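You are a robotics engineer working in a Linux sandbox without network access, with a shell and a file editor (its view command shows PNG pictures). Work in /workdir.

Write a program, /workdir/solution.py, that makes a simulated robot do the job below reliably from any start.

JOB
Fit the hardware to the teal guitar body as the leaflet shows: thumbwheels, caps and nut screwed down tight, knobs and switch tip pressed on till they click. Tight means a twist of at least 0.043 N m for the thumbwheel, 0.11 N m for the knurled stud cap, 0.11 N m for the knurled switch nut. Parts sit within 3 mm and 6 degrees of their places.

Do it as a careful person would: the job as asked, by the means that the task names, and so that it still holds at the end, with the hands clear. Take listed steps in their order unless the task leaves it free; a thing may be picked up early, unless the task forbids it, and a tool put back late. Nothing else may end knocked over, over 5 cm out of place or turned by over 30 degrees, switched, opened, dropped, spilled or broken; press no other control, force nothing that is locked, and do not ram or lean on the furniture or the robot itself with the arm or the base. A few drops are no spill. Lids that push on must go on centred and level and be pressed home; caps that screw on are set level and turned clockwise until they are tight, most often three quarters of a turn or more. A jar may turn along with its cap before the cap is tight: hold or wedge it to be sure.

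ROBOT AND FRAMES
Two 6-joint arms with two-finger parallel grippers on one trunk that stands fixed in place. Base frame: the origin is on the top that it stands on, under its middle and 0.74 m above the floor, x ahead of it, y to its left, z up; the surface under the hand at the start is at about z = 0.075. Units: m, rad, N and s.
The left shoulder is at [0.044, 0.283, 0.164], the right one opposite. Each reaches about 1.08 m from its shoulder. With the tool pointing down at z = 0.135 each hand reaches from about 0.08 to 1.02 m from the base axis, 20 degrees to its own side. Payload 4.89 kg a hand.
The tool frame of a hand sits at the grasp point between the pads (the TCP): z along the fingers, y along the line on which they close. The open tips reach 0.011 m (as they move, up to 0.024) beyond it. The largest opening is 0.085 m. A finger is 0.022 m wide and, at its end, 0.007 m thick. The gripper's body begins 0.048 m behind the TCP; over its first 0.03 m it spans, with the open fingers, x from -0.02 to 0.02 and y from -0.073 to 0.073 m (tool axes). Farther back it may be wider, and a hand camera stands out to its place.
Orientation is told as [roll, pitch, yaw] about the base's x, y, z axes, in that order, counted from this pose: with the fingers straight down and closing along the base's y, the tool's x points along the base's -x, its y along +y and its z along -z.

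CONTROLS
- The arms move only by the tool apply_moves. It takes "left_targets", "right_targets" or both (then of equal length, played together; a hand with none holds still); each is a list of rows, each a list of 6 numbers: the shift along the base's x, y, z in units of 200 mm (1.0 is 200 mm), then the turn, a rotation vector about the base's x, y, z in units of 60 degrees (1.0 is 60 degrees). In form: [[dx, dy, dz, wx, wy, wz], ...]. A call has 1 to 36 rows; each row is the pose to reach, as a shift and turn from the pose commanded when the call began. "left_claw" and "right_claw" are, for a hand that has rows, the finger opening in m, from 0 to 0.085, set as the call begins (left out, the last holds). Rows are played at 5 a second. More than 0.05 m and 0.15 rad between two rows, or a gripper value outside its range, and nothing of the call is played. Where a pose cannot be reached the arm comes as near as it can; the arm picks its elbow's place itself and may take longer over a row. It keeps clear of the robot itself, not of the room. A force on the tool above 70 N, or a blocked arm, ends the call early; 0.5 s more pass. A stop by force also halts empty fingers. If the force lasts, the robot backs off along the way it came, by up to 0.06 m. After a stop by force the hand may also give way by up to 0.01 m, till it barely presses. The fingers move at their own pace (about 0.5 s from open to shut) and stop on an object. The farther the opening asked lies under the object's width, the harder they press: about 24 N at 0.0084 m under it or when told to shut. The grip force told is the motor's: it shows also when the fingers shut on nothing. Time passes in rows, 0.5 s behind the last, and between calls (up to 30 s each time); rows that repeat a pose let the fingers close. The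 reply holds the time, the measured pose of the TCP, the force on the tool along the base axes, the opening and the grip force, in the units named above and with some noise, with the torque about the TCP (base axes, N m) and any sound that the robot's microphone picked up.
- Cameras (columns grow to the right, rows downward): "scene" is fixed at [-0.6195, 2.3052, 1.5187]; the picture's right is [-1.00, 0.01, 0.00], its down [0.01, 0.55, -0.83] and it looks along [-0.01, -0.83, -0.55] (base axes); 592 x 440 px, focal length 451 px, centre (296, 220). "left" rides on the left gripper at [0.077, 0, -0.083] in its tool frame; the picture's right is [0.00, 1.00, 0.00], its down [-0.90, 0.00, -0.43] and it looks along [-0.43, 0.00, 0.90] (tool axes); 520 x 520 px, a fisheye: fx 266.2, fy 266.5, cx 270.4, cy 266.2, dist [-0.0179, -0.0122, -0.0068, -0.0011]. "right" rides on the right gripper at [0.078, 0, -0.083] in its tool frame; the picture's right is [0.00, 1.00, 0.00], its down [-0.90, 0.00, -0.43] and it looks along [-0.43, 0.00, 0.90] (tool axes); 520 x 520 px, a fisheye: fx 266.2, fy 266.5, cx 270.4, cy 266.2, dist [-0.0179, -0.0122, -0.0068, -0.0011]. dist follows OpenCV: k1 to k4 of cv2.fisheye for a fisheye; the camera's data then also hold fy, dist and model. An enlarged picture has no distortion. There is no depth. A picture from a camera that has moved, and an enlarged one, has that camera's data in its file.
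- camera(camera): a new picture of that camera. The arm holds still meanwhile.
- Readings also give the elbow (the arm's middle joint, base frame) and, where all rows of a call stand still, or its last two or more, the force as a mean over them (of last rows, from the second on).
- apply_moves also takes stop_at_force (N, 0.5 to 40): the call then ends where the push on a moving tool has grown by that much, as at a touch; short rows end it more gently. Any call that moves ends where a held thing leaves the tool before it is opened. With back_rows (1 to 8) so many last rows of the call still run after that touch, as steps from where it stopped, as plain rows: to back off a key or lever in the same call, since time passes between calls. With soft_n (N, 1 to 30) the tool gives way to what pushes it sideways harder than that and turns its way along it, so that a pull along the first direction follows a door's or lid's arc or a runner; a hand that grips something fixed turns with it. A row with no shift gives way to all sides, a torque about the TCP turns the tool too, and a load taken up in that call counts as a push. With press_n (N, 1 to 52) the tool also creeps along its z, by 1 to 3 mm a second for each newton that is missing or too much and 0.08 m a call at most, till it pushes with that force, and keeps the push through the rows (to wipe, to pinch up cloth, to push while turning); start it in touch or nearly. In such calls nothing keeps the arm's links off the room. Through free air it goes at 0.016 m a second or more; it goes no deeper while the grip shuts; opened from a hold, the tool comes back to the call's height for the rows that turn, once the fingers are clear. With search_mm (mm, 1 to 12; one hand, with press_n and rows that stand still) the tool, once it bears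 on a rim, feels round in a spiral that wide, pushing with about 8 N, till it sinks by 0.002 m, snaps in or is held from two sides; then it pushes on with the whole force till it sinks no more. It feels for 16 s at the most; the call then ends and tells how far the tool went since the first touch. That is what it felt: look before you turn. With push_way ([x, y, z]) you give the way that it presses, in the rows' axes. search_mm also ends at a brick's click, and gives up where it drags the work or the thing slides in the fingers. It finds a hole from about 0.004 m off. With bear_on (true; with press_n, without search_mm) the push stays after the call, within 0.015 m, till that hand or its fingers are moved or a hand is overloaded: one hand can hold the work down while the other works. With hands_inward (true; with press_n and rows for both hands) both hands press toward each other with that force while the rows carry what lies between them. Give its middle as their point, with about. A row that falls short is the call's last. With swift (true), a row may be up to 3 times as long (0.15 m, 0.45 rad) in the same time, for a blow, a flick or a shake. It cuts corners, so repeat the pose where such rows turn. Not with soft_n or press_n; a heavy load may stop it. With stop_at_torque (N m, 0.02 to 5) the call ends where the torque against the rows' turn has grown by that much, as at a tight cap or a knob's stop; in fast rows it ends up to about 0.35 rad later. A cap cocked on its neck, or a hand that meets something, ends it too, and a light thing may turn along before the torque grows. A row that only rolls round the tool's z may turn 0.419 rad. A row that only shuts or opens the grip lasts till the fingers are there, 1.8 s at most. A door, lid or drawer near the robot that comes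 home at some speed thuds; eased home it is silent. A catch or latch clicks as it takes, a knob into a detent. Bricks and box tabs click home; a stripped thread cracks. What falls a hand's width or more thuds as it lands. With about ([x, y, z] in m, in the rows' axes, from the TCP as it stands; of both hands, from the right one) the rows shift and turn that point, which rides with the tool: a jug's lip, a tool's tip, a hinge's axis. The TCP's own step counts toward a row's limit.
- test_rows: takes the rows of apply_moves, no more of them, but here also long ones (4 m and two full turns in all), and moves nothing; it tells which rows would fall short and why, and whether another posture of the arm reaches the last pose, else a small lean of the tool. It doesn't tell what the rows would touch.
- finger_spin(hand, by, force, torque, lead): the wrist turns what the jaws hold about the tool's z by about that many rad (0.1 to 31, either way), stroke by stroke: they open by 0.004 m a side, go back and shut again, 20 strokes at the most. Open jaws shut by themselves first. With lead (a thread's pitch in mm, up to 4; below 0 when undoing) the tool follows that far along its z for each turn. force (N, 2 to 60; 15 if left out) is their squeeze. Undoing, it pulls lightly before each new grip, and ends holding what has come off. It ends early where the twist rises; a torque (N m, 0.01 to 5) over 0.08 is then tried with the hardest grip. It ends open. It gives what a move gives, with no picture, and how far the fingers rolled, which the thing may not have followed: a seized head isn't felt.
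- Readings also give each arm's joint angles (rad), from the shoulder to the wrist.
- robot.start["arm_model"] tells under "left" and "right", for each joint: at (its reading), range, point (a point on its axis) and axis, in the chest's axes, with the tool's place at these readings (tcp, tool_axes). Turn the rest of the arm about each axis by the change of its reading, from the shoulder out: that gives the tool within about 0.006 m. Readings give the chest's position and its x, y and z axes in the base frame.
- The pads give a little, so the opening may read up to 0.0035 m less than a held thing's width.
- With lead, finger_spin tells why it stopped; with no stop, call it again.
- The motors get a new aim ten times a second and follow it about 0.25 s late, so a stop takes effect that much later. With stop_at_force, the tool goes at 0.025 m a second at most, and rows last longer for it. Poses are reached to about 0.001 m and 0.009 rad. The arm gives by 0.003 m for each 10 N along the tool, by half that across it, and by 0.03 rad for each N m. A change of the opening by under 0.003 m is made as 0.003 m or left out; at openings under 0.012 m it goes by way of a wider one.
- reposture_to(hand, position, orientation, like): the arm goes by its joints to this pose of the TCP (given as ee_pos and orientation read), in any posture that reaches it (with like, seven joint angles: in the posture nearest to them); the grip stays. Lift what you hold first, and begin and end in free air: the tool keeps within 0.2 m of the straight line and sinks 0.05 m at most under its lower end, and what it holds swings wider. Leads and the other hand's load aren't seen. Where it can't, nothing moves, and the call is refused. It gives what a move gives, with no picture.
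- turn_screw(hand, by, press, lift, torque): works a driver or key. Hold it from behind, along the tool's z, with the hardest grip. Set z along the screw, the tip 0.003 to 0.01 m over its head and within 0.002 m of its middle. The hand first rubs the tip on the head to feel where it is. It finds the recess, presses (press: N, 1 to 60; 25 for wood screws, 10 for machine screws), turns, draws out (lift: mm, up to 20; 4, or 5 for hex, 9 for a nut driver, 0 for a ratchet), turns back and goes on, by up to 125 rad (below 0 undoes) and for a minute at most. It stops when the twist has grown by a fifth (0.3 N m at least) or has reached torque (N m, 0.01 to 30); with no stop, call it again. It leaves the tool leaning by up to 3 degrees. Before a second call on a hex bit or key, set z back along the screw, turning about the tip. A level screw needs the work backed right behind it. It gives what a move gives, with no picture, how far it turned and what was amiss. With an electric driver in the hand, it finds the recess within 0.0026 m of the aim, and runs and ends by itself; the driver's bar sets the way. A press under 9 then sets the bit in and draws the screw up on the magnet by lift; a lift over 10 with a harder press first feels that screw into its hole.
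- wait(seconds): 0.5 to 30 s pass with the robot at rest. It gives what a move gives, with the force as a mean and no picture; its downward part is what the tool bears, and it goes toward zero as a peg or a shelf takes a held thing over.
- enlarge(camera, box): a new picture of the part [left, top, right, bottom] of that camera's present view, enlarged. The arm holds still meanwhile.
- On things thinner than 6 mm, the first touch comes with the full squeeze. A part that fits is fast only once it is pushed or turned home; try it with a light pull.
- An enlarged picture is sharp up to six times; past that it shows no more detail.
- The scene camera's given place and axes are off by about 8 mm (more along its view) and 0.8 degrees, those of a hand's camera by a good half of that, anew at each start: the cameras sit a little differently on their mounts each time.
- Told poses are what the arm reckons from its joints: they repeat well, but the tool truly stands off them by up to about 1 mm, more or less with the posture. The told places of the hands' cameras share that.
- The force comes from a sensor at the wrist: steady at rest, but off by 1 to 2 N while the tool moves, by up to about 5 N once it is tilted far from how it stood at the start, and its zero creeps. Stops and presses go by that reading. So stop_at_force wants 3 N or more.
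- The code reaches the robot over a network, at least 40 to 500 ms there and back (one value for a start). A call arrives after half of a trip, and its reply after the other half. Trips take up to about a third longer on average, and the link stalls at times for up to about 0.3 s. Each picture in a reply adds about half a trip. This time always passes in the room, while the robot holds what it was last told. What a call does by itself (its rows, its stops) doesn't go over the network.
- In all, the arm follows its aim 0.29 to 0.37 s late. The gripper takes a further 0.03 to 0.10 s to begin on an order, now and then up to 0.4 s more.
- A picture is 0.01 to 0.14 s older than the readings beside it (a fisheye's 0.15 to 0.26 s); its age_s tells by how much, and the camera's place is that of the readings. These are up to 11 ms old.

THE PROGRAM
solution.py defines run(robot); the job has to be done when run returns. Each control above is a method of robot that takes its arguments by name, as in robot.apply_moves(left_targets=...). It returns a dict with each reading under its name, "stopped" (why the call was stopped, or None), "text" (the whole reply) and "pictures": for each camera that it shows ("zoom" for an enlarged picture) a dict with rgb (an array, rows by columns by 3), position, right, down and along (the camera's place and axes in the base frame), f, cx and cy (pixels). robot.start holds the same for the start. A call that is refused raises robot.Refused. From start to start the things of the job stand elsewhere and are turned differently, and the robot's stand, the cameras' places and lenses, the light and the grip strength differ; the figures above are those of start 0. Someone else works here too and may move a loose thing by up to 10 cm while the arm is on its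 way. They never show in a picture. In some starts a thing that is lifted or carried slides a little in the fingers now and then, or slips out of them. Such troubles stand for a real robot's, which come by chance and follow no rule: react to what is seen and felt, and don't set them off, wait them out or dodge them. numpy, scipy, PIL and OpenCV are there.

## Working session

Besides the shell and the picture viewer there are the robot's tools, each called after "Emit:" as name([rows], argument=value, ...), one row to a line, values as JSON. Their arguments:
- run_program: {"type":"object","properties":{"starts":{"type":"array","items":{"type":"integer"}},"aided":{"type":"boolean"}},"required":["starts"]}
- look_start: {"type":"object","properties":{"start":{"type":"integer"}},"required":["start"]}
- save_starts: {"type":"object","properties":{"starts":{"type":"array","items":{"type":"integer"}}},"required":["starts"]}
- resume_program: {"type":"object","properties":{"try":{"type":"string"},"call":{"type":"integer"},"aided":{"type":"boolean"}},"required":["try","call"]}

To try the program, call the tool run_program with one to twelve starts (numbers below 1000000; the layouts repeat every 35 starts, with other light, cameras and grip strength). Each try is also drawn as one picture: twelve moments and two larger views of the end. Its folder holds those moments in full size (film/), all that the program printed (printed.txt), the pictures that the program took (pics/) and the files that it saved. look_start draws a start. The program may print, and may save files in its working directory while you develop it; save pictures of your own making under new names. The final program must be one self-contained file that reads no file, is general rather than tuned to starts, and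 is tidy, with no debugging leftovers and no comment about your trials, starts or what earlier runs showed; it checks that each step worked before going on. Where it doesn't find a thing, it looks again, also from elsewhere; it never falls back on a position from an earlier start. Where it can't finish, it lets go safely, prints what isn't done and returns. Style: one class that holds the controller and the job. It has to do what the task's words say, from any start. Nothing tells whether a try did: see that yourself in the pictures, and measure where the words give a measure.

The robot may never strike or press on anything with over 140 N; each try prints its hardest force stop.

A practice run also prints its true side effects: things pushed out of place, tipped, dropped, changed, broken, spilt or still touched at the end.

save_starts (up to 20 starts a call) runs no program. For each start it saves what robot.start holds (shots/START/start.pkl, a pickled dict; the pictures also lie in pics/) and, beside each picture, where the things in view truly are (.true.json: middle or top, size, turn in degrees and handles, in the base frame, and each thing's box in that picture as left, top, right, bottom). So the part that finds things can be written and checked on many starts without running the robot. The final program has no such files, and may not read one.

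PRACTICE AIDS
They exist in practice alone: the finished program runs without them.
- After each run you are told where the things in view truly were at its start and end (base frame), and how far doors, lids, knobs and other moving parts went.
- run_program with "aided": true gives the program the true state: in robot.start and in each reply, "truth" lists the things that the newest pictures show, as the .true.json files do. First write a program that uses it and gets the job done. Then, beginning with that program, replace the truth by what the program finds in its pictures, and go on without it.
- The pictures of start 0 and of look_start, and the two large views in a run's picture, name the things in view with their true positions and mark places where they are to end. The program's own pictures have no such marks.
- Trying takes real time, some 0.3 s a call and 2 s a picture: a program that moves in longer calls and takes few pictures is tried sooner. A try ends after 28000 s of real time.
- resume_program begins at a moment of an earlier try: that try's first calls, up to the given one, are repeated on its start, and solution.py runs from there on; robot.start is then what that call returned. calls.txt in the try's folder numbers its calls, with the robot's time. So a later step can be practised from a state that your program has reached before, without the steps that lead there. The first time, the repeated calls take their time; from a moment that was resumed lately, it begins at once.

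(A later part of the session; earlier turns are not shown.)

```bash
cd /workdir && cat src/70_job.py
```

```text
    # ------------------------------------------------------------------- taking and setting down

    def grasps(self, hand, thing, cramped):
        """The ways to take a thing; for one in a cramped place, many more of them.

        One that has fallen over is taken steeply, to be tumbled, where there is room for that.
        """
        shape, where = thing.shape, spot(thing.pose)
        across = heading(thing.pose) + np.pi / 2
        period = np.pi if not shape.round else np.pi / 36 if cramped else np.pi / 10
        sides = [(yaw, shape.width, 0.0) for yaw in self.yaws(hand, where, across, period)]
        if shape.length < 0.075 and not shape.round and (cramped or shape.rest == "upright"):
            sides += [(yaw, shape.length, 0.2) for yaw in self.yaws(hand, where, across + np.pi / 2, np.pi)]
        shifts = (0, -18, 18, -34, 34) if shape.length > 0.08 else (0, -3.5, 3.5) if cramped else (0,)
        options = []
        for yaw, span, cost in sides:
            foot_first = shape.rest == "flipped" or shape.rest == "lying" and abs(wrap(yaw - across)) < 0.1
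            ways = [(tilt, shift * MM, False) for tilt in TILTS for shift in shifts]
            for tilt, shift, tumbling in ways + [(TUMBLE_TILT, 0.0, True)] * bool(foot_first):
                low = grasp(thing, yaw, tilt, span, shift, tumbling)
                price = cost + 15 * abs(shift) + (-1 if tumbling else max(0.8 * tilt, -1.3 * tilt))
                options += [Record(stances=[backed_off(low, 0.06), low + RAISE * 0.016, low], gap=span + spare, span=span,
                                   shift=shift, tumbling=tumbling, cost=price + 25 * (0.012 - spare))
                            for spare in (RELEASE, 0.012)[:2 - cramped]]
        return options

    def take(self, thing):
        """Takes a loose thing with whichever hand can, after a close look."""
        near = "left" if thing.pose[1, 3] > self.body[1, 3] / 2 else "right"
        for hand, cramped in ((near, False), (near, True), (OTHER[near], False)):
            for _ in range(3):
                option = self.go(hand, self.grasps(hand, thing, cramped), but=thing)
                if not option:
                    break
                shape, before = thing.shape, thing.pose
                if not self.sight(hand, thing):
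                    self.mistaken.append((shape.name, spot(before)))
                    self.loose.remove(thing)
                    self.look_around(hand, spot(before))
                    raise Trouble(f"the {shape.name} is not where it was seen")
                turned = wrap(heading(thing.pose) - heading(before), 2 * np.pi if shape.rest == "lying" else np.pi)
                if thing.shape is shape and abs(spot(thing.pose) - spot(before)) < 3 * MM and (
                        shape.round or abs(turned) < 0.15):
                    yaw, tilt = option.stances[-1][3:]
                    return self.close_on(hand, thing, yaw + (0 if shape.round else turned), tilt, option)
        raise Trouble(f"there is no way to take the {thing.shape.name}")

    def close_on(self, hand, thing, yaw, tilt, option):
        shape = thing.shape
        low = grasp(thing, yaw, tilt, option.span, option.shift, option.tumbling)
        self.follow(hand, [low + RAISE * (shape.height - shape.grip + 4 * MM)])
        self.feel(hand, low, 5, 2 * MM)
        reached = self.height(hand) < low[2] + 2 * MM
        if reached:
            self.grip(hand, 0)
        self.loose.remove(thing)
        if not reached or not -3.5 * MM < self.gap(hand) - option.span < 1.5 * MM:
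            self.mistaken.append((shape.name, spot(thing.pose)))
            self.grip(hand, option.gap)
            self.follow(hand, [low + RAISE * 0.016, backed_off(low, 0.06)], step=0.012)
            self.look_around(hand, spot(thing.pose))
            raise Trouble(f"the fingers did not get round the {shape.name}")
        pose = flat(*thing.pose[:3, 3], yaw - np.pi / 2) if shape.round else thing.pose
        self.load = Record(hand=hand, shape=shape, held=inverse(self.tool(hand)) @ pose, span=option.span,
                           gap=self.gap(hand), tilt=self.state[hand + "_orientation"][1], tumbling=option.tumbling,
                           handy=shape.rest == "upright" and abs(tilt) < 0.35 and option.shift == 0)
        self.load.held, self.load.quality = self.measure_load(1e-3)
        self.feel(hand, low + RAISE * 0.016, 14, 4 * MM)
        if self.state["stopped"]:
            self.let_go()
            raise Trouble(f"the {shape.name} does not come free")
        self.follow(hand, [backed_off(low, 0.06)])

    def lose_load(self):
        """Notes that the load has left the fingers, and looks for it."""
        load, self.load = self.load, None
        where = spot(self.tool(load.hand))
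        self.rise(load.hand, 0.02)
        self.look_around(load.hand, where)
        raise Trouble(f"the {load.shape.name} slipped out of the fingers")

    def setting(self, where, level, floor, yaw, tilt):
        """The stance with the load's middle over a spot and its foot on a level, the finger tips above floor."""
        hull = carry(frame(axes=tool_axes(yaw, tilt)) @ self.load.held, self.load.shape.hull)
        tips = tip_reach(self.load.span) * np.cos(tilt) + PAD_WIDTH / 2 * abs(np.sin(tilt))
        x, y, _ = hull.mean(axis=0)
        return np.array([where.real - x, where.imag - y, max(level - hull[:, 2].min(), floor + tips + 0.5 * MM), yaw, tilt])

    def let_go(self):
        load, self.load = self.load, None
        self.grip(load.hand, load.span + RELEASE)
        self.rise(load.hand, 0.04)

    def free_spots(self, hand):
        """Spots on the bench with room for the load, the nearest and roomiest first."""
        x, y = np.mgrid[0.2:self.shelf:0.03, -0.42:0.43:0.03].reshape(2, -1)
        spots = x + 1j * (y + self.body[1, 3])
        radius = np.linalg.norm(self.load.shape.hull[:, :2], axis=1).max()
        room = clearance(self.obstacles(), np.array([[(s.real, s.imag, 0, radius)] for s in spots]), 0.08)
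        reach = abs(spots - self.base[hand])
        cost = abs(spots - spot(self.tool(hand))) - 3 * room
        return [spots[k] for k in cost.argsort() if room[k] > 0.015 and 0.28 < reach[k] < 0.62]

    def put_down(self):
        """Sets the load on a free spot of the bench, tumbled by a quarter turn if it was taken for that."""
        load, options = self.load, []
        hand, tilt = load.hand, load.tilt - np.pi / 2 * load.tumbling
        shape = SHAPES[load.shape.name, TUMBLES_INTO[load.shape.rest]] if load.tumbling else load.shape
        for rank, where in enumerate(self.free_spots(hand)[:20]):
            for yaw in self.yaws(hand, where, period=np.pi / 6):
                low = self.setting(where, 0, 0, yaw, tilt)
                thing = Record(shape=shape, pose=flat(where.real, where.imag, 0, heading(pose_of(low) @ load.held)), score=1)
                option = Record(stances=[low + RAISE * 0.03, low], gap=load.span + RELEASE, cost=0.01 * rank, thing=thing)
                if shape.rest != "upright":
                    foot_first, = self.yaws(hand, where, heading(thing.pose) + np.pi / 2, 2 * np.pi)
                    steep = grasp(thing, foot_first, TUMBLE_TILT, shape.width, 0, True)
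                    option.stances += [low + RAISE * 0.1, backed_off(steep, 0.06), steep]
                options.append(option)
        option = self.go(hand, options)
        if not option:
            raise Trouble(f"there is no room to put the {shape.name} down")
        self.follow(hand, [option.stances[1] + RAISE * 0.012])
        self.feel(hand, option.stances[1] - RAISE * 2 * MM, 3.5)
        self.loose.append(option.thing)
        self.let_go()

    def fetch(self, name):
        """Ends with an upright part of this name in a hand."""
        thing = self.find(name)
        for attempt in range(6):
            self.take(thing)
            if self.load.handy or attempt > 1 and self.load.shape.rest == "upright":
                return
            self.put_down()
            thing = self.loose[-1]
        raise Trouble(f"the {name} does not stay upright")

    # ------------------------------------------------------------------------------- fitting

    def onto_site(self, step, yaw):
        """The stance that has the load resting on a step's site, turned as near to yaw as its shape allows."""
        if not step.shape.round:
            yaw += wrap(heading(self.body) - heading(frame(axes=tool_axes(yaw, self.load.tilt)) @ self.load.held), np.pi)
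        return self.setting(spot(self.site(step)), BODY_TOP + step.rest, BODY_TOP + step.floor, yaw, self.load.tilt)

    def seat(self, step):
        """Sets the load on a step's site and lets go of it."""
        load, options = self.load, []
        hand, where = load.hand, spot(self.site(step))
        ahead = step.shape.width if load.span > step.shape.width else step.shape.length
        for yaw in self.yaws(hand, where, *() if step.shape.round else (self.onto_site(step, 0)[3], np.pi)):
            low = self.onto_site(step, yaw)
            aside = low + RAISE * (0.045 - step.rest)
            aside[:3] -= forward(yaw) * (0.02 + ahead * (0.8 + 0.35 * load.tilt))
            options.append(Record(stances=[aside, np.r_[low[:2], aside[2:]], low], gap=load.span + RELEASE, cost=0))
        option = self.go(hand, options)
        if not option or self.slide() > MM:
            self.put_down()
            raise Trouble(f"the {step.name} has to be taken anew")
        self.locate(hand, step)
        low = self.onto_site(step, option.stances[-1][3])
        over = low + RAISE * (step.top - step.rest + 4 * MM)
        self.follow(hand, [np.r_[low[:2], option.stances[0][2], low[3:]], over])
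        self.clicked = False
        self.feel(hand, low - RAISE * 2 * MM, 4)
        if self.height(hand) > low[2] + 1.5 * MM:
            self.play(hand, [self.stance(hand)] * 3, press_n=7, search_mm=3, push_way=[0, 0, -1])
        if self.height(hand) > low[2] + 1.5 * MM or self.slide() > 2 * MM:
            self.follow(hand, [np.r_[self.stance(hand)[:2], over[2:]]], step=4 * MM)
            raise Trouble(f"the {step.name} does not go onto its site")
        step.on = True
        self.let_go()

    def over_site(self, hand, step, tips, gap):
        """The upright stance over a step's site with the finger tips at a height over the body's face."""
        return np.r_[self.site(step)[:2, 3], BODY_TOP + tips + tip_reach(gap), self.stance(hand)[3], 0]

    def stand_over(self, hand, step):
        """Holds a hand upright and open over a step's part."""
        shape, options = step.shape, []
        for yaw in self.yaws(hand, spot(self.site(step)), *() if shape.round else (heading(self.body) + np.pi / 2, np.pi)):
            stances = [np.r_[self.over_site(hand, step, tips, shape.width)[:3], yaw, 0]
                       for tips in (0.045, step.rest + shape.height)]
            options.append(Record(stances=stances, gap=shape.width + RELEASE, cost=0.1 * abs(yaw - self.stance(hand)[3])))
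        if not self.go(hand, options, but=step):
            raise Trouble(f"there is no way to the {step.name}")

    def gauge(self, hand, step, force=4):
        """Pushes on the top of a step's part with the finger tips. Returns the height of its foot, as felt."""
        top = self.over_site(hand, step, step.shape.height, step.straddle)
        over = top + RAISE * (step.top + 4 * MM)
        self.follow(hand, [over], step.straddle)
        self.feel(hand, top + RAISE * (step.final - 3 * MM - 0.4 * MM * force), force, 0.8 * MM)
        foot = self.height(hand) - top[2]
        self.follow(hand, [over], step=0.012)
        return foot

    def inspect(self, hand, step):
        """Feels that a step's part is on its site, no higher than where it rests. Returns the height of its foot.

        If it is not, the body is measured anew; the second time in a row, the part has to be fetched again.
        """
        foot = self.gauge(hand, step)
        if step.final - 2.5 * MM < foot < step.rest + 2 * MM:
            step.doubted = False
            return foot
        step.on, step.doubted = not step.doubted, not step.doubted
        self.look_around(hand, spot(self.site(step)))
        if not step.on and foot > step.rest:
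            self.loose = [thing for thing in self.loose if abs(spot(thing.pose) - spot(self.site(step))) > 0.01]
            self.loose.append(Record(shape=step.shape, pose=self.site(step, foot), score=1))
        raise Trouble(f"the {step.name} does not sit on its site")

    def twist(self, hand, step, foot, turns, torque, squeeze):
        """Turns a part by so many turns, and then feels how high it is. Returns what spin tells, and that height."""
        width, wide = step.shape.width, step.shape.width + RELEASE + MM
        low = self.over_site(hand, step, step.floor + MM + max(turns, 0) * step.pitch, width)
        self.follow(hand, [np.r_[low[:2], self.stance(hand)[2], low[3:]]], wide)
        self.feel(hand, low, 5, 2 * MM)
        reached = self.height(hand) < low[2] + 2 * MM
        tight, rolled = self.spin(hand, turns, step.pitch, torque, squeeze) if reached else (False, 0.0)
        self.grip(hand, wide)
        self.rise(hand, self.over_site(hand, step, step.top + step.shape.height + 4 * MM, width)[2] - self.height(hand))
        self.recentre(hand, step, max(foot - rolled / (2 * np.pi) * step.pitch, step.final))
        return tight, rolled, self.inspect(hand, step)

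    def screw_down(self, hand, step, foot):
        """Screws a part down until it is tight at the foot of its thread and turns no further when tried again.

        Where the fingers slip before the ample twist that is asked at first, less is asked, but
        always more than the job needs. A part that jams on its way is undone a turn and started anew.
        """
        hardest, last_turns, firmness = 60 if step.twist > 0.08 else 15, 0, 0
        for _ in range(16):
            turns = np.clip((foot - step.final) / step.pitch - 0.3, 0.7, 2.9)
            last_turns += turns == 0.7
            torque = step.twist + np.interp(last_turns, (4, 7), (1, 0.4)) * (0.2 * step.twist + 0.01)
            tight, rolled, foot = self.twist(hand, step, foot, turns, torque, hardest if firmness else 15)
            firmness = firmness + 1 + (rolled < 0.3) if tight else 0
            if firmness >= 3 and foot < step.final + 1.5 * MM:
                return
            if firmness >= 3:
                firmness, foot = 0, self.twist(hand, step, foot, -1, 2 * torque, hardest)[2]
        raise Trouble(f"the {step.name} does not screw down")

    def press_home(self, hand, step):
        """Presses on a part with the shut finger tips until it clicks, or is found to be home already."""
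        for force in (26, 38):
            self.gauge(hand, step, force)
            if self.clicked:
                break
        if self.inspect(hand, step) > (step.final + 2 * MM if self.clicked else (step.rest + step.final) / 2):
            raise Trouble(f"the {step.name} does not click home")

    def make_fast(self, step):
        """Checks that a part sits on its site, and screws or presses it home if it needs that."""
        hand = self.working or "right"
        self.stand_over(hand, step)
        foot = self.inspect(hand, step)
        if step.pitch:
            self.screw_down(hand, step, foot)
        elif step.final < step.rest:
            self.press_home(hand, step)

    # ----------------------------------------------------------------------------------- job

    def carry_out(self, step):
        """Fits one part, going on from wherever a setback has left it."""
        for self.setbacks in range(TRIES):
            try:
                if not step.on:
                    if self.load and (self.load.shape is not step.shape or self.setbacks % 3 == 2):
                        self.put_down()
                    if not self.load:
                        self.fetch(step.name)
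                    self.seat(step)
                self.make_fast(step)
                step.done = True
                return
            except Trouble as trouble:
                print(f"Trying again: {trouble}.")
        raise Trouble(f"the {step.name} could not be fitted")

    def withdraw(self):
        """Puts down what is held and takes the hands clear."""
        self.setbacks = 0
        for action in (lambda: self.load and self.put_down(), lambda: self.working and self.park(self.working)):
            try:
                action()
            except (Trouble, self.robot.Refused) as trouble:
                print(f"While withdrawing: {trouble}.")

    def run(self):
        try:
            self.get_ready()
            for shift in (0.0, 0.12, -0.1):
                if len(self.loose) < len(self.steps):
                    self.survey(shift)
            if self.body is None:
                raise LookupError("the guitar body is not to be seen")
            for step in self.steps:
                self.carry_out(step)
        except (Trouble, LookupError, self.robot.Refused) as trouble:
            print(f"Stopping: {trouble}.")
        self.withdraw()
        left = [step.name for step in self.steps if not step.done]
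        print("Not done: " + ", ".join(left) + "." if left else "All parts are fitted.")


def run(robot):
    GuitarFitter(robot).run()
```

```bash
cd /workdir && cat src/30_vision.py && cat dev/devbase.py dev/lg.py dev/e_mix.py dev/none.py dev/build.sh
```

```text
# ------------------------------------------------------------------------------------ vision
# A view is an enlarged picture with its pinhole data and its camera's pose in the base frame.

def project(view, points):
    local = carry(inverse(view.pose), points)
    return local[..., :2] / np.maximum(local[..., 2:], 1e-4) * view.f + view.centre


def sample(image, pixels):
    pixels = pixels.astype(np.float32)
    return cv2.remap(image, pixels[..., 0], pixels[..., 1], cv2.INTER_LINEAR, borderMode=cv2.BORDER_REPLICATE)


def in_picture(view, pixels):
    """Which pixels lie in the picture and are not covered by the gripper."""
    inside = ((pixels > 3) & (pixels < np.array(view.clear.shape[::-1]) - 4)).all(axis=-1)
    spots = np.where(inside[..., None], pixels, 0).astype(int)
    return inside & view.clear[spots[..., 1], spots[..., 0]]


def cover(view, points):
    """Marks what a convex solid hides in a view."""
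    covered = np.zeros(view.clear.shape, np.uint8)
    cv2.fillConvexPoly(covered, cv2.convexHull(project(view, points).clip(-2e4, 2e4).astype(np.int32)), 1)
    view.clear &= covered == 0


def trace(view, pose, edges):
    """Pixels and picture normals of a model's samples."""
    pixels = project(view, carry(pose, edges[:, :3]))
    along = project(view, carry(pose, edges[:, :3] + 1e-4 * edges[:, 3:])) - pixels
    along /= np.linalg.norm(along, axis=1, keepdims=True) + 1e-12
    return pixels, along[:, ::-1] * [-1, 1]


def nearest_edges(view, pixels, normals, reach):
    """For each sample, the offset along its normal of the likeliest edge, and its contrast."""
    steps = np.arange(-reach - 1.5, reach + 1.6, 0.5)
    probes = pixels[:, None] + steps[:, None] * normals[:, None]
    along = (normals[:, ::-1] * [-1, 1])[:, None]
    profile = sum(sample(view.image, probes + k * along) for k in (-1.5, 0, 1.5)) / 3
    slope = np.linalg.norm(profile[:, 2:] - profile[:, :-2], axis=2)
    before, here, after = slope[:, :-2], slope[:, 1:-1], slope[:, 2:]
    peaks = np.where((here >= before) & (here >= after), here, 0)
    steps = steps[2:-2]
    best = (peaks / (peaks + 8) * np.exp(-(steps / reach) ** 2)).argmax(axis=1)
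    at = np.arange(len(best)), best
    bend = np.minimum(before[at] - 2 * here[at] + after[at], -1e-6)
    return steps[best] + 0.25 * np.clip((before[at] - after[at]) / bend, -2, 2), peaks[at]


def magnification(view, pose):
    """Pixels to the metre at a pose."""
    return view.f / carry(inverse(view.pose), pose[:3, 3])[2]


def refine(views, model, pose, slack, reaches=(1.5, 1.0, 0.7, 0.5, 0.45)):
    """Moves a model onto the pictures' edges.

    slack: how far the pose may be off along (mm) and about (rad) its own axes; reaches: the search
    width of each round, in mm. Returns the pose and the share of samples that lie on an edge.
    """
    slack, change = np.array(slack, float), np.zeros(6)

    def moved(amount):
        return pose @ frame(amount[:3] * slack[:3] * MM, turn(*amount[3:] * slack[3:]))

    for reach in reaches:
        now, found = moved(change), []
        for view in views:
            edges = model(carry(inverse(now), view.pose[:3, 3]))
            pixels, normals = trace(view, now, edges)
            seen = in_picture(view, pixels)
            if seen.sum() < 4:
                continue
            edges, pixels, normals = edges[seen], pixels[seen], normals[seen]
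            per_mm = MM * magnification(view, now @ frame(edges[:, :3].mean(axis=0)))
            width = max(2.0, reach * per_mm)
            offsets, contrast = nearest_edges(view, pixels, normals, width)
            shifts = [project(view, carry(moved(change + 1e-3 * axis), edges[:, :3])) - pixels for axis in np.eye(6)]
            limits = max(0.8, width / 3), max(1.0, 0.25 * per_mm, 0.55 * reach * per_mm)
            found.append(np.column_stack([np.einsum("kni,ni->nk", shifts, normals) * 1e3, offsets, contrast,
                                          np.tile(limits, (len(edges), 1))]))
        if not found:
            return pose, 0.0
        rows, (offsets, contrast, scale, tolerance) = np.vstack(found)[:, :6], np.vstack(found)[:, 6:].T
        trust = np.where(contrast > 3, contrast / (contrast + 8), 0)
        shift = np.zeros(6)
        for power in (1, 1, 1, 2, 2, 2):
            weight = trust / (1 + ((offsets - rows @ shift) / scale) ** 2) ** power / scale ** 2
            shift = np.linalg.solve(rows.T @ (rows * weight[:, None]) + np.eye(6), rows.T @ (weight * offsets) - change)
        change += shift
        hits = (np.abs(offsets - rows @ shift) < tolerance) & (contrast > 3)
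    return moved(change), float(hits.mean())


def best_fit(views, model, poses, *options):
    """Refines each of the poses and returns the one that fits best, with its share."""
    return max((refine(views, model, pose, *options) for pose in poses), key=lambda fit: fit[1])


def edge_field(image, softness):
    """Edge directions as complex numbers of doubled angle, of length near 1 on clear edges."""
    gx, gy = (cv2.Sobel(image, cv2.CV_32F, dx, 1 - dx) / 8 for dx in (1, 0))
    xx, yy, xy = (gx * gx).sum(axis=2), (gy * gy).sum(axis=2), (gx * gy).sum(axis=2)
    return ((xx - yy + 2j * xy) / (xx + yy + softness ** 2)).astype(np.complex64)


def shifted_onto_edges(view, model, pose, reach):
    """The pose, shifted across the picture by about reach metres at most, that lays a model best on edges."""
    edges = model(carry(inverse(pose), view.pose[:3, 3]))
    scale = magnification(view, pose @ frame(edges[:, :3].mean(axis=0)))
    reach = int(reach * scale) + 1
    pixels, normals = trace(view, pose, edges)
    field = np.pad(edge_field(view.image, 6) * view.clear, 2 * reach + 1)
    height, width = view.clear.shape
    score = np.zeros((2 * reach + 1, 2 * reach + 1))
    for (u, v), (nx, ny) in zip(np.round(pixels).astype(int), normals):
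        if -reach <= u < width + reach and -reach <= v < height + reach:
            patch = field[v + reach + 1:v + 3 * reach + 2, u + reach + 1:u + 3 * reach + 2]
            score += (patch * (nx - 1j * ny) ** 2).real
    row, column = np.unravel_index(cv2.GaussianBlur(score, (0, 0), 1.0).argmax(), score.shape)
    return frame(view.pose[:3, :2] @ (np.array([column, row]) - reach) / scale) @ pose


def slid_onto_edges(view, model, pose, reach):
    """As shifted_onto_edges, but the pose keeps its height."""
    shifted = shifted_onto_edges(view, model, pose, reach)
    ray = shifted[:3, 3] - view.pose[:3, 3]
    return frame(ray * (pose[2, 3] - shifted[2, 3]) / ray[2]) @ shifted


def top_view(view, level, low, high, cell):
    """The picture as a map of a level plane, rows along y, with where it shows the plane."""
    x, y = np.meshgrid(np.arange(low[0], high[0], cell), np.arange(low[1], high[1], cell))
    points = np.dstack([x, y, np.full_like(x, level)])
    pixels = project(view, points)
    shrink = cell * view.f / np.linalg.norm(points.mean(axis=(0, 1)) - view.pose[:3, 3])
    image = cv2.GaussianBlur(view.image, (0, 0), shrink / 2.5) if shrink > 2 else view.image
    return sample(image, pixels), in_picture(view, pixels)


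def footprint(view, level):
    """The corners, low and high, of the part of a level plane that a view shows."""
    corners = np.array([(u, v) for u in (0, view.clear.shape[1]) for v in (0, view.clear.shape[0])])
    rays = np.column_stack([(corners - view.centre) / view.f, np.ones(4)]) @ view.pose[:3, :3].T
    spots = view.pose[:2, 3] + rays[:, :2] * (view.pose[2, 3] - level) / np.maximum(-rays[:, 2:], 0.7)
    return spots.min(axis=0), spots.max(axis=0)


def matches(view, edges, ground, yaws, cell, count):
    """The best places for a flat model that stands on the ground level, as (score, pose)."""
    level = ground + edges[:, 2].mean()
    low, high = footprint(view, level)
    image, shown = top_view(view, level, low, high, cell)
    field = edge_field(image, 5) * (cv2.erode(shown.astype(np.uint8), np.ones((3, 3))) > 0)
    field = cv2.GaussianBlur(field.view(np.float32).reshape(*shown.shape, 2), (0, 0), 0.7).view(np.complex64)[..., 0]
    radius = int(np.abs(edges[:, :2]).max() / cell) + 2
    size = [fft.next_fast_len(length + radius) for length in shown.shape]
    spectrum = fft.fft2(field, size)
    best, best_yaw = np.full(shown.shape, -1.0), np.zeros(shown.shape)
    for yaw in yaws:
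        spots = (edges[:, 0] + 1j * edges[:, 1]) * np.exp(1j * yaw) / cell
        stencil = np.zeros(size, np.complex64)
        np.add.at(stencil, (np.round(spots.imag).astype(int), np.round(spots.real).astype(int)),
                  -((edges[:, 3] + 1j * edges[:, 4]) * np.exp(1j * yaw)) ** 2 / len(edges))
        score = fft.ifft2(spectrum * fft.fft2(stencil).conj()).real[:shown.shape[0], :shown.shape[1]]
        best_yaw[score > best] = yaw
        best = np.maximum(best, score)
    found = []
    for _ in range(count):
        row, column = np.unravel_index(best.argmax(), best.shape)
        found.append((best[row, column], flat(low[0] + column * cell, low[1] + row * cell, ground,
                                              best_yaw[row, column])))
        cv2.circle(best, (int(column), int(row)), int(12 * MM / cell), -1, -1)
    return found


def colours(view, pose, points):
    """The red, green and blue at these points of a thing."""
    return sample(view.image, project(view, carry(pose, points[:, :3]))[None])[0]


def has_its_colour(view, shape, pose):
    """Whether a match has the colours that tell its part from others of a like outline."""
    eye, height = carry(inverse(pose), view.pose[:3, 3]), shape.height / MM
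    if shape.name in ("silver pickup", "black pickup"):
        poles = colours(view, pose, box((-9, 9), range(-25, 26, 10), (25.3,)) * MM)
        casing = colours(view, pose, box((0,), range(-25, 26, 5), (25,)) * MM)
        return (np.median(poles[:, 2]) > np.median(casing[:, 2])) == (shape.name == "black pickup")
    if shape.name in ("gold knob", "black knob"):
        top, flank, ground = (colours(view, pose, patch) for patch in (
            arc(0, 0, 16, 9.5, 24), near_rim(9, 12.2, eye, 12, 0.9), arc(0, 0, 16, 18, 24)))
        if max(np.median(patch @ (1, 0, -1)) for patch in (top, flank)) > 50:
            return shape.name == "gold knob"
        warmth = [patch @ (1, 0, -1) / (patch @ (1, 0, 1) + 1) for patch in (top, ground)]
        return shape.name == "black knob" and np.percentile(abs(warmth[0] - warmth[1]), 60) > 0.075
    if shape.name == "switch tip":
        patches = arc(0, 0, 0.85 * height, 3.8, 12), near_rim(0.5 * height, 4, eye, 8, 0.9)
        return any(red - blue > max(70, 0.42 * red) and (green < 0.72 * red or red > 245)
                   for red, green, blue in (np.median(colours(view, pose, patch), axis=0) for patch in patches))
    return True


def candidates(view, shape, ground):
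    """The things of this shape that seem to stand on a level, best first."""
    yaws = [0.0] if shape.round else np.radians(np.arange(0, 180, 10 if shape.length < 0.04 else 4))
    return [Record(shape=shape, pose=pose, score=score)
            for score, pose in matches(view, shape.plan, ground, yaws, (0.7 if shape.length < 0.04 else 1) * MM, 8)
            if score > shape.least and has_its_colour(view, shape, pose)]


def close_fit(view, shape, pose):
    """The pose near this one in which a shape fits a close view best, and how well it fits."""
    yaws = [0] if shape.round else range(0, 360, 20) if shape.rest == "lying" else (-5, 0, 5)
    poses = [slid_onto_edges(view, shape.edges, pose @ flat(0, 0, 0, np.radians(yaw)), 7 * MM) for yaw in yaws]
    pose, quality = best_fit([view], shape.edges, poses, level_slack(shape, 2), (1.5, 1.0, 0.7, 0.7))
    return pose, quality * has_its_colour(view, shape, pose)


def distinct(things, wanted):
    """The likeliest of these things that do not overlap, as many of each name as are wanted."""
    chosen, wanted = [], Counter(wanted)
    for thing in sorted(things, key=lambda t: (-min(int(t.shape.length / 0.02), 2), t.shape.least - t.score)):
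        taken = (prism(carry(other.pose, other.shape.hull))[0] for other in chosen)
        if wanted[thing.shape.name] > 0 and all(outside(each, spot(thing.pose)) > 0.4 * thing.shape.width
                                                for each in taken):
            chosen.append(thing)
            wanted[thing.shape.name] -= 1
    return chosen


def shelf_front(views, beyond):
    """The x of the long straight edges, on the bench and at the shelf's top, that lie beyond the body."""
    profile = 0
    for view in views:
        for level in (0, SHELF_TOP):
            image, shown = top_view(view, level, (beyond, -0.5), (beyond + 0.3, 0.7), MM)
            profile = profile + (edge_field(image, 5).real * cv2.erode(shown.astype(np.uint8), None)).sum(axis=0)
    return beyond + cv2.GaussianBlur(profile[None], (0, 0), 1.5).argmax() * MM


def kit_corner(views, shelf, right_of):
    """The near left corner of the bluish mat under the amplifier kit, or None where there is none."""
    low, cell, total, count = np.array([0.17, right_of - 0.5]), 4 * MM, 0, 0
    for view in views:
        image, shown = top_view(view, 0, low, (shelf, right_of), cell)
        total, count = total + shown * (image[..., 2] + 1) / (image[..., 0] + 1), count + shown
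    blueness = total / np.maximum(count, 1)
    blue = (blueness > 1.4 * np.percentile(blueness[count > 0], 25)).astype(np.uint8)
    _, labels, blobs, _ = cv2.connectedComponentsWithStats(cv2.morphologyEx(blue, cv2.MORPH_OPEN, np.ones((2, 2))))
    wide = blobs[:, cv2.CC_STAT_WIDTH] * cell > 0.1
    rows, columns = np.nonzero(wide[labels] & (labels > 0))
    if len(rows) == 0:
        return None
    edge = np.median([rows[columns == column].max() for column in np.unique(columns)])
    return low + cell * np.array([columns[rows <= edge].min(), edge])


import pickle, time, base64, traceback
np.set_printoptions(precision=2,suppress=True,linewidth=200)
_log=open('log.txt','w')
def log(*a): print(*a,file=_log,flush=True)
def mm(p): return np.round(np.array(p)*1000,1)
def ps(P): return '%s r%s'%(mm(P[:3,3]),np.round(np.degrees(Rotation.from_matrix(P[:3,:3]).as_euler('xyz')),1))
def st(s): return '%s y%.2f t%.2f'%(mm(s[:3]),s[3],s[4])
_print=print
def print(*a,**k):
    if 'file' in k: return _print(*a,**k)
    log('>>>',*a); _print(*a)
class Spy:
    def __init__(s,r): s.r=r; s.last=None; s.calls=0; s.tests=0; s.start=r.start; s.Refused=r.Refused; s.fails=[]
    def __getattr__(s,k):
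        f=getattr(s.r,k)
        def g(**kw):
            s.calls+=1; s.last=f(**kw)
            if k=='test_rows':
                s.tests+=1
                if 'every row' not in s.last['text']: s.fails.append(s.last['text'][:260])
            return s.last
        return g
_best=best_fit; Q=[]
def best_fit(*a):
    r=_best(*a); Q.append(r); return r
class Dev(GuitarFitter):
    tag=''; count=0; saved=None
    def __init__(self,robot):
        spy=Spy(robot)
        if self.saved:
            d=pickle.loads(base64.b64decode(self.saved)); spy.start=dict(robot.start,pictures=d['lens'],arm_model={h:dict(point=[[d['base'][h].real,d['base'][h].imag]]) for h in HANDS})
        super().__init__(spy)
        if self.saved:
            for k in ('mount','aim','body','shelf','kit','board','working'): setattr(self,k,d[k])
            self.loose=[Record(shape=SHAPES[k],pose=p,score=s) for k,p,s in d['loose']]
            for s,(a,b) in zip(self.steps,d['steps']): s.on,s.done=a,b
            spy.calls=d['calls']
    def snap(self,name):
        d={k:getattr(self,k) for k in ('mount','aim','body','shelf','kit','board','working','base')}
        d.update(lens={h:{k:v for k,v in l.items() if k!='rgb'} for h,l in self.lens.items()},loose=[((t.shape.name,t.shape.rest),t.pose,t.score) for t in self.loose],steps=[(s.on,s.done) for s in self.steps],calls=self.robot.calls)
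        pickle.dump(d,open('snap_%s.pkl'%name,'wb'))
    def get_ready(self):
        if not self.saved: super().get_ready()
    def enlarge(self,hand,box):
        v=super().enlarge(hand,box); Dev.count+=1; v.n=Dev.count
        d=dict(v.__dict__); d['image']=np.round(v.image).astype(np.uint8); d['hand']=hand; d['gap']=self.gap(hand); d['tag']=self.tag; d['truth']=self.robot.last.get('truth'); d['clear']=np.packbits(v.clear)
        d['body']=self.body; d['held']=self.load.held if self.load else None
        pickle.dump(d,open('v%03d.pkl'%Dev.count,'wb')); return v
    def say(self,hand,what=''):
        s=self.state
        extra=[l for l in s['text'].split('\n') if l and not l.startswith(('left_','right_','time','chest','left joints','right joints'))]
        log('   ',what,'c%d t%.0f'%(self.robot.calls,s['time']),mm(s[hand+'_ee_pos']),np.array(s[hand+'_orientation']).round(3).tolist(),'F',s[hand+'_wrist_force'],'Tz',s[hand+'_ft_torque'][2],'gap %.1f'%(self.gap(hand)*1000),'g%.0f'%s[hand+'_grasp_force'],'|',' '.join(extra).replace('the force on the tool changed by as much as was asked; the commanded pose now lies on the row\'s line, as far along as the tool got','force')[:400])
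    def play(self,hand,stances,claw=None,**o):
        try: super().play(hand,stances,claw,**o)
        finally:
            t=self.state['text']
            if o or claw==0 or self.state['stopped'] or 'heard' in t or 'out of reach' in t: self.say(hand,'%s%s goal %s'%(o or '',' shut' if claw==0 else '',mm(stances[-1][:3])))
    def lose_load(self):
        self.say(self.load.hand,'LOST'); super().lose_load()
    def spin(self,hand,*a):
        r=super().spin(hand,*a); self.say(hand,'spin %.1f tq %.3f f%d'%(a[0],a[2],a[3])); return r
    def calibrate(self,hand):
        self.tag='cal'; q=super().calibrate(hand); log('cal',hand,'%.2f'%q); return q
    def scan(self,hand,y):
        self.tag='scan'; return super().scan(hand,y)
    def go(self,hand,options,but=None):
        n=self.robot.tests; self.robot.fails=[]; t0=time.process_time(); o=super().go(hand,options,but)
        if len(options)>1 or not o: log('  go',hand,st(o.stances[-1])+' gap %.0f room %.1f'%(o.gap*1000,1000*self.room(hand,o.stances,o.gap,self.obstacles(but)).min()) if o else 'NONE','tests',self.robot.tests-n,'cpu %.1f'%(time.process_time()-t0),self.robot.fails[:1] or '')
        return o
    def find_body(self,views):
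        r=super().find_body(views); log('body',r,ps(Q[-1][0]),'q%.2f'%Q[-1][1]); return r
    def take_stock(self,views,thorough):
        super().take_stock(views,thorough); log('stock v%d shelf'%Dev.count,self.shelf,'kit',self.kit,'board',None if self.board is None else mm(self.board[:2,3]))
        log('   ','; '.join('%s%s %s %.2f'%(t.shape.name,'' if t.shape.rest=='upright' else '/'+t.shape.rest,mm(t.pose[:3,3]).astype(int),t.score) for t in self.loose))
    def sight(self,hand,thing):
        self.tag='sight '+thing.shape.name; b=thing.pose; del Q[:]; r=super().sight(hand,thing); log('  sight v%d'%Dev.count,thing.shape.name,thing.shape.rest,r,ps(thing.pose),'d',mm((thing.pose-b)[:2,3]),'q',['%.2f'%q[1] for q in Q]); return r
    def locate(self,hand,step):
        self.tag='site '+step.name; b=self.site(step); del Q[:]; n=Dev.count+1
        try: super().locate(hand,step)
        finally: log('  site v%d'%n,ps(self.site(step)),'d',mm((self.site(step)-b)[:2,3]),'coarse',mm((Q[0][0]-b)[:2,3]),'q%.2f'%Q[0][1])
    def measure_load(self,lean):
        self.tag='held '+self.load.shape.name; h,q=super().measure_load(lean); d=inverse(self.load.held)@h; log('  held v%d'%Dev.count,mm(h[:3,3]),'d',ps(d),'q%.2f'%q); return h,q
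    def gauge(self,hand,step,force=4):
        r=super().gauge(hand,step,force); log('  gauge %s %dN'%(step.name,force),'foot %.1f%s'%(r*1000,'c' if self.clicked else '')); return r
    def recentre(self,hand,step,foot):
        self.tag='recentre '+step.name; b=self.body; del Q[:]; super().recentre(hand,step,foot); log('  recentre v%d'%Dev.count,mm((self.body-b)[:2,3]),'q%.2f'%Q[-1][1])
    def put_down(self):
        log('  put_down'); super().put_down()
    def carry_out(self,step):
        if step.done: return
        k=self.steps.index(step); self.snap('%02d'%k); log('== STEP',k,step.name,'call',self.robot.calls,'t%.0f'%self.state['time']); super().carry_out(step)
def run(robot):
    try: Dev(robot).run()
    except Exception: log(traceback.format_exc()); raise
import sys,re,glob
run=glob.glob('/workdir/runs/'+sys.argv[1])[0]; ks=sys.argv[2].split(',') if len(sys.argv)>2 else None
t=open(run+'/log.txt').read()
for b in re.split(r'\n(?=== STEP)',t):
    m=re.match(r'== STEP (\d+)',b)
    if ks and not (m and m.group(1) in ks): continue
    for l in b.split('\n'):
        if l.startswith('    ') and ';' in l and ' c' not in l[:60] and '|' not in l:
            if len(sys.argv)>3: print('   ',[x for x in l.split(';') if sys.argv[3] in x])
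            continue
        l=re.sub(r'\s+',' ',l).replace("{'stop_at_force': ",'{').replace('stopped in row','STOP').replace(' hand): force',')').replace('stopped: the twist at the wrist rose to the torque asked for','TIGHT').replace('fingers rolled','rolled').replace('[ ','[').replace(' ]',']').replace(' r[0. 0. 0.]','').replace('-0. ','0 ').replace('0. ','0 ')
        l=re.sub(r' r\[-?0 -?0 -?0\.\]','',l); l=re.sub(r' \[-?\d\.\d+, -?\d\.\d+, -?\d\.\d+\] F',' F',l); l=re.sub(r'shelf 0.*','',l); l=re.sub(r' cpu [\d.]+','',l); l=re.sub(r' Tz \S+','',l)
        print(l[:210])

def dry(robot):
    g=Dev(robot)
    for hand in reversed(HANDS):
        back=g.stance(hand); back[0]=min(back[0],.42); g.follow(hand,[back,g.parking(hand)],FULL_OPEN)
    g.body=flat(.45,.066,BODY_TOP,-np.pi/2); g.shelf=.626; g.kit=np.array([.286,-.379])
    rng=np.random.default_rng(1); real=g.follow; t0=time.time()
    g.follow=lambda hand,w,claw=None,**k: None if len(w) or claw is None or claw==option_gap[0] else real(hand,w,claw)
    option_gap=[None]
    for k in range(110):
        if g.robot.calls>6000: break
        name=rng.choice(['tailpiece','saddle bridge','pickup ring','silver pickup','gold knob','stud cap','switch tip'],p=[.25,.15,.2,.15,.1,.05,.1])
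        s=SHAPES[name,'lying' if name=='switch tip' else 'upright']; hand='left' if s.length>.05 else 'right'
        while True:
            w=g.base[hand]+rng.uniform(.1,.17)*np.exp(1j*rng.uniform(-1.5,1.0)*SIDE[hand]); t=Record(shape=s,pose=flat(w.real,w.imag,0,rng.uniform(-np.pi,np.pi)),score=1)
            d=outside(prism(carry(t.pose,s.hull))[0],g.base[hand])
            if .095<d<.125: break
        g.loose=[t]; g.working=None; n=g.robot.tests
        log('L',name,mm([w.real,w.imag]),'r%.0f d%.0f head %.0f'%(abs(w-g.base[hand])*1000,d*1000,np.degrees(heading(t.pose))))
        for cramped in (False,True):
            opts=g.grasps(hand,t,cramped); real(hand,[],opts[0].gap)
            o=g.go(hand,opts,but=t)
            if o: break
        log('R',name,mm([w.real,w.imag]),'d%.0f head %.0f'%(d*1000,np.degrees(heading(t.pose))),'tests',g.robot.tests-n,'NONE' if not o else 'cr%d shift %.0f span %.0f tumb %d %s'%(cramped,o.shift*1000,o.span*1000,o.tumbling,st(o.stances[-1])))
_run=run
def run(robot):
    if abs(robot.start['left_ee_pos'][1]-0.1435)<.001 and abs(robot.start['left_ee_pos'][0]-0.5424)<.001: dry(robot)
    else: _run(robot)

#!/bin/bash
# build.sh [experiment] : joins src/*.py (and the dev wrapper + experiment) into solution.py
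cd /workdir
cat src/*.py > dev/sol.py
if [ -n "$1" ]; then cat dev/sol.py dev/devbase.py "$1" > solution.py; else cp dev/sol.py solution.py; fi
python3 -m py_compile solution.py
```

```bash
cd /workdir && cat dev/vw.py dev/t1.py dev/ed.py; grep -c "^R" runs/019_start8/log.txt; grep "^R" runs/019_start8/log.txt | grep NONE | head -40; ls runs/019_start8 | head -20
```

```text
import sys,glob,pickle,os; sys.path.insert(0,'/workdir/dev')
from sol import *
from mont import mont
np.set_printoptions(precision=2,suppress=True,linewidth=200)
def last(k=1): return sorted(glob.glob('/workdir/runs/*'))[-k]
def lv(run,n):
    if not os.path.isdir(run): run=glob.glob('/workdir/runs/'+run+'*')[0]
    d=pickle.load(open(f'{run}/v{n:03d}.pkl','rb')); d['image']=d['image'].astype(np.float32)
    d['clear']=np.unpackbits(d['clear'])[:520*520].reshape(520,520).astype(bool); return Record(**d)
def views(run):
    if not os.path.isdir(run): run=glob.glob('/workdir/runs/'+run+'*')[0]
    return [lv(run,int(f[-7:-4])) for f in sorted(glob.glob(run+'/v[0-9][0-9][0-9].pkl'))]
def show(v,items=(),size=520,text=None,flip=True):
    k=size/520; im=cv2.resize(v.image[:,:,::-1].astype(np.uint8),(size,size),interpolation=cv2.INTER_CUBIC if k>1 else cv2.INTER_AREA)
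    for it in items:
        pose,model=it[:2]; col=it[2] if len(it)>2 else (0,0,255)
        e=model(carry(inverse(pose),v.pose[:3,3])) if callable(model) else model
        for u in project(v,carry(pose,e[:,:3])):
            if np.abs(u).max()<2000: cv2.circle(im,tuple(int(round(((a+.5)*k-.5)*16)) for a in u),18,col,-1,cv2.LINE_AA,4)
    im=(im[::-1,::-1] if flip else im).copy()
    cv2.putText(im,text if text is not None else f'{getattr(v,"n","")} {getattr(v,"tag","")}',(4,16),0,0.5,(0,255,255),1,cv2.LINE_AA)
    return im
def out(ims,cols=4,name='m'): mont(f'/workdir/pics/{name}.png',ims,cols=cols)
def ortho(v,pose,z,half,ppm=8,grid=5):
    n=int(2*half*ppm); a=(np.arange(n)-(n-1)/2)/ppm
    X,Y=np.meshgrid(a,-a); P=np.stack([X,Y,np.full_like(X,z)],-1)*MM
    im=sample(v.image,project(v,carry(pose,P)))[:,:,::-1].astype(np.uint8).copy()
    if grid:
        for g in np.arange(-(half//grid)*grid,half+1,grid):
            for h in np.arange(-(half//grid)*grid,half+1,grid):
                cv2.circle(im,(int(round(g*ppm+(n-1)/2)),int(round(h*ppm+(n-1)/2))),2 if g==0 or h==0 else 1,(0,0,255),-1)
    return im
def mosaic(V,z=0,ppm=.6,x=(0.02,.72),y=(-.56,.82)):
    xs=np.arange(x[1],x[0],-MM/ppm); ys=np.arange(y[1],y[0],-MM/ppm); Y,X=np.meshgrid(ys,xs); P=np.stack([X,Y,np.full_like(X,z)],-1)
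    im=np.zeros(X.shape+(3,),np.float32); best=np.full(X.shape,1e9)
    for v in V:
        px=project(v,P); d=np.where(in_picture(v,px),np.hypot(X-v.pose[0,3],Y-v.pose[1,3]),1e9); m=d<best
        im[m]=sample(v.image,px)[m]; best=np.minimum(best,d)
    return im[:,:,::-1].astype(np.uint8).copy(),(lambda p:(int((y[1]-p[1])*1000*ppm),int((x[1]-p[0])*1000*ppm)))
from vw import *
import time
class R: pass
def mk():
    s=pickle.load(open('/workdir/shots/0/start.pkl','rb')); r=R(); r.start=s; return GuitarFitter(r)
if __name__=='__main__':
  for s in (1,2,3,4,5,6,7,8,9,11,14,16):
    run=f'/workdir/runs/012_start{s}'; V=views(run)[6:]; T=pickle.load(open(run+'/all.pkl','rb'))
    g=mk(); t0=time.time(); ok=g.find_body(V)
    if not ok: print(s,'no body'); continue
    g.shelf=shelf_front(V,g.outline().real.max()-.01); g.kit=kit_corner(V,g.shelf,g.outline().imag.min()-.02); g.take_stock(V,False)
    o=[]
    for t in g.loose:
        m=[u for u in T if abs(complex(*u['centre'][:2])-spot(t.pose))<.005 and all(w in u['name'] for w in t.shape.name.split())]
        o.append('%s%s%.2f'%(''.join(w[0] for w in t.shape.name.split()),'' if m else '!',t.score))
    print(s,(g.body[:2,3]*1000).round(),'shelf %.3f'%(g.shelf-g.body[0,3]),'kit',(g.kit-g.body[:2,3]).round(3) if g.kit is not None else None,len(g.loose),' '.join(o),'%.0fs'%(time.time()-t0))
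def snap(run,k):
    d=pickle.load(open(glob.glob('/workdir/runs/'+run)[0]+'/snap_%02d.pkl'%k,'rb')); g=mk()
    for a in ('mount','aim','body','shelf','kit','board','working'): setattr(g,a,d[a])
    g.loose=[Record(shape=SHAPES[a],pose=p,score=s) for a,p,s in d['loose']]
    for s,(a,b) in zip(g.steps,d['steps']): s.on,s.done=a,b
    return g
def sub(f,a,b):
    f='/workdir/'+f; t=open(f).read(); assert t.count(a)==1,(f,t.count(a),a); open(f,'w').write(t.replace(a,b))
def span(f,a,b,new):
    f='/workdir/'+f; t=open(f).read(); i=t.index(a); j=t.index(b,i+1) if b else len(t); open(f,'w').write(t[:i]+new+t[j:])
G,P,V,C,F,J=['src/'+n for n in ('10_geometry.py','20_parts.py','30_vision.py','50_control.py','60_find.py','70_job.py')]
110
R switch tip [ 166.9 -467.9] d109 head -104 tests 33 NONE
R pickup ring [172.8 478.6] d102 head 38 tests 174 NONE
R stud cap [ 171.1 -441. ] d105 head 25 tests 237 NONE
R switch tip [ 166.6 -419.9] d99 head -86 tests 10 NONE
R silver pickup [108.3 306.2] d95 head -41 tests 165 NONE
R switch tip [ 118.5 -334.4] d98 head -130 tests 72 NONE
R switch tip [ 132.  -342.8] d99 head 27 tests 99 NONE
R switch tip [ 173.7 -453.4] d113 head 167 tests 67 NONE
R gold knob [ 178.7 -427.9] d107 head 109 tests 262 NONE
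R switch tip [ 140.8 -484.1] d96 head -60 tests 18 NONE
R silver pickup [122.2 319.1] d99 head -48 tests 147 NONE
calls.txt
film
film.png
log.txt
pics
printed.txt
solution.py
```

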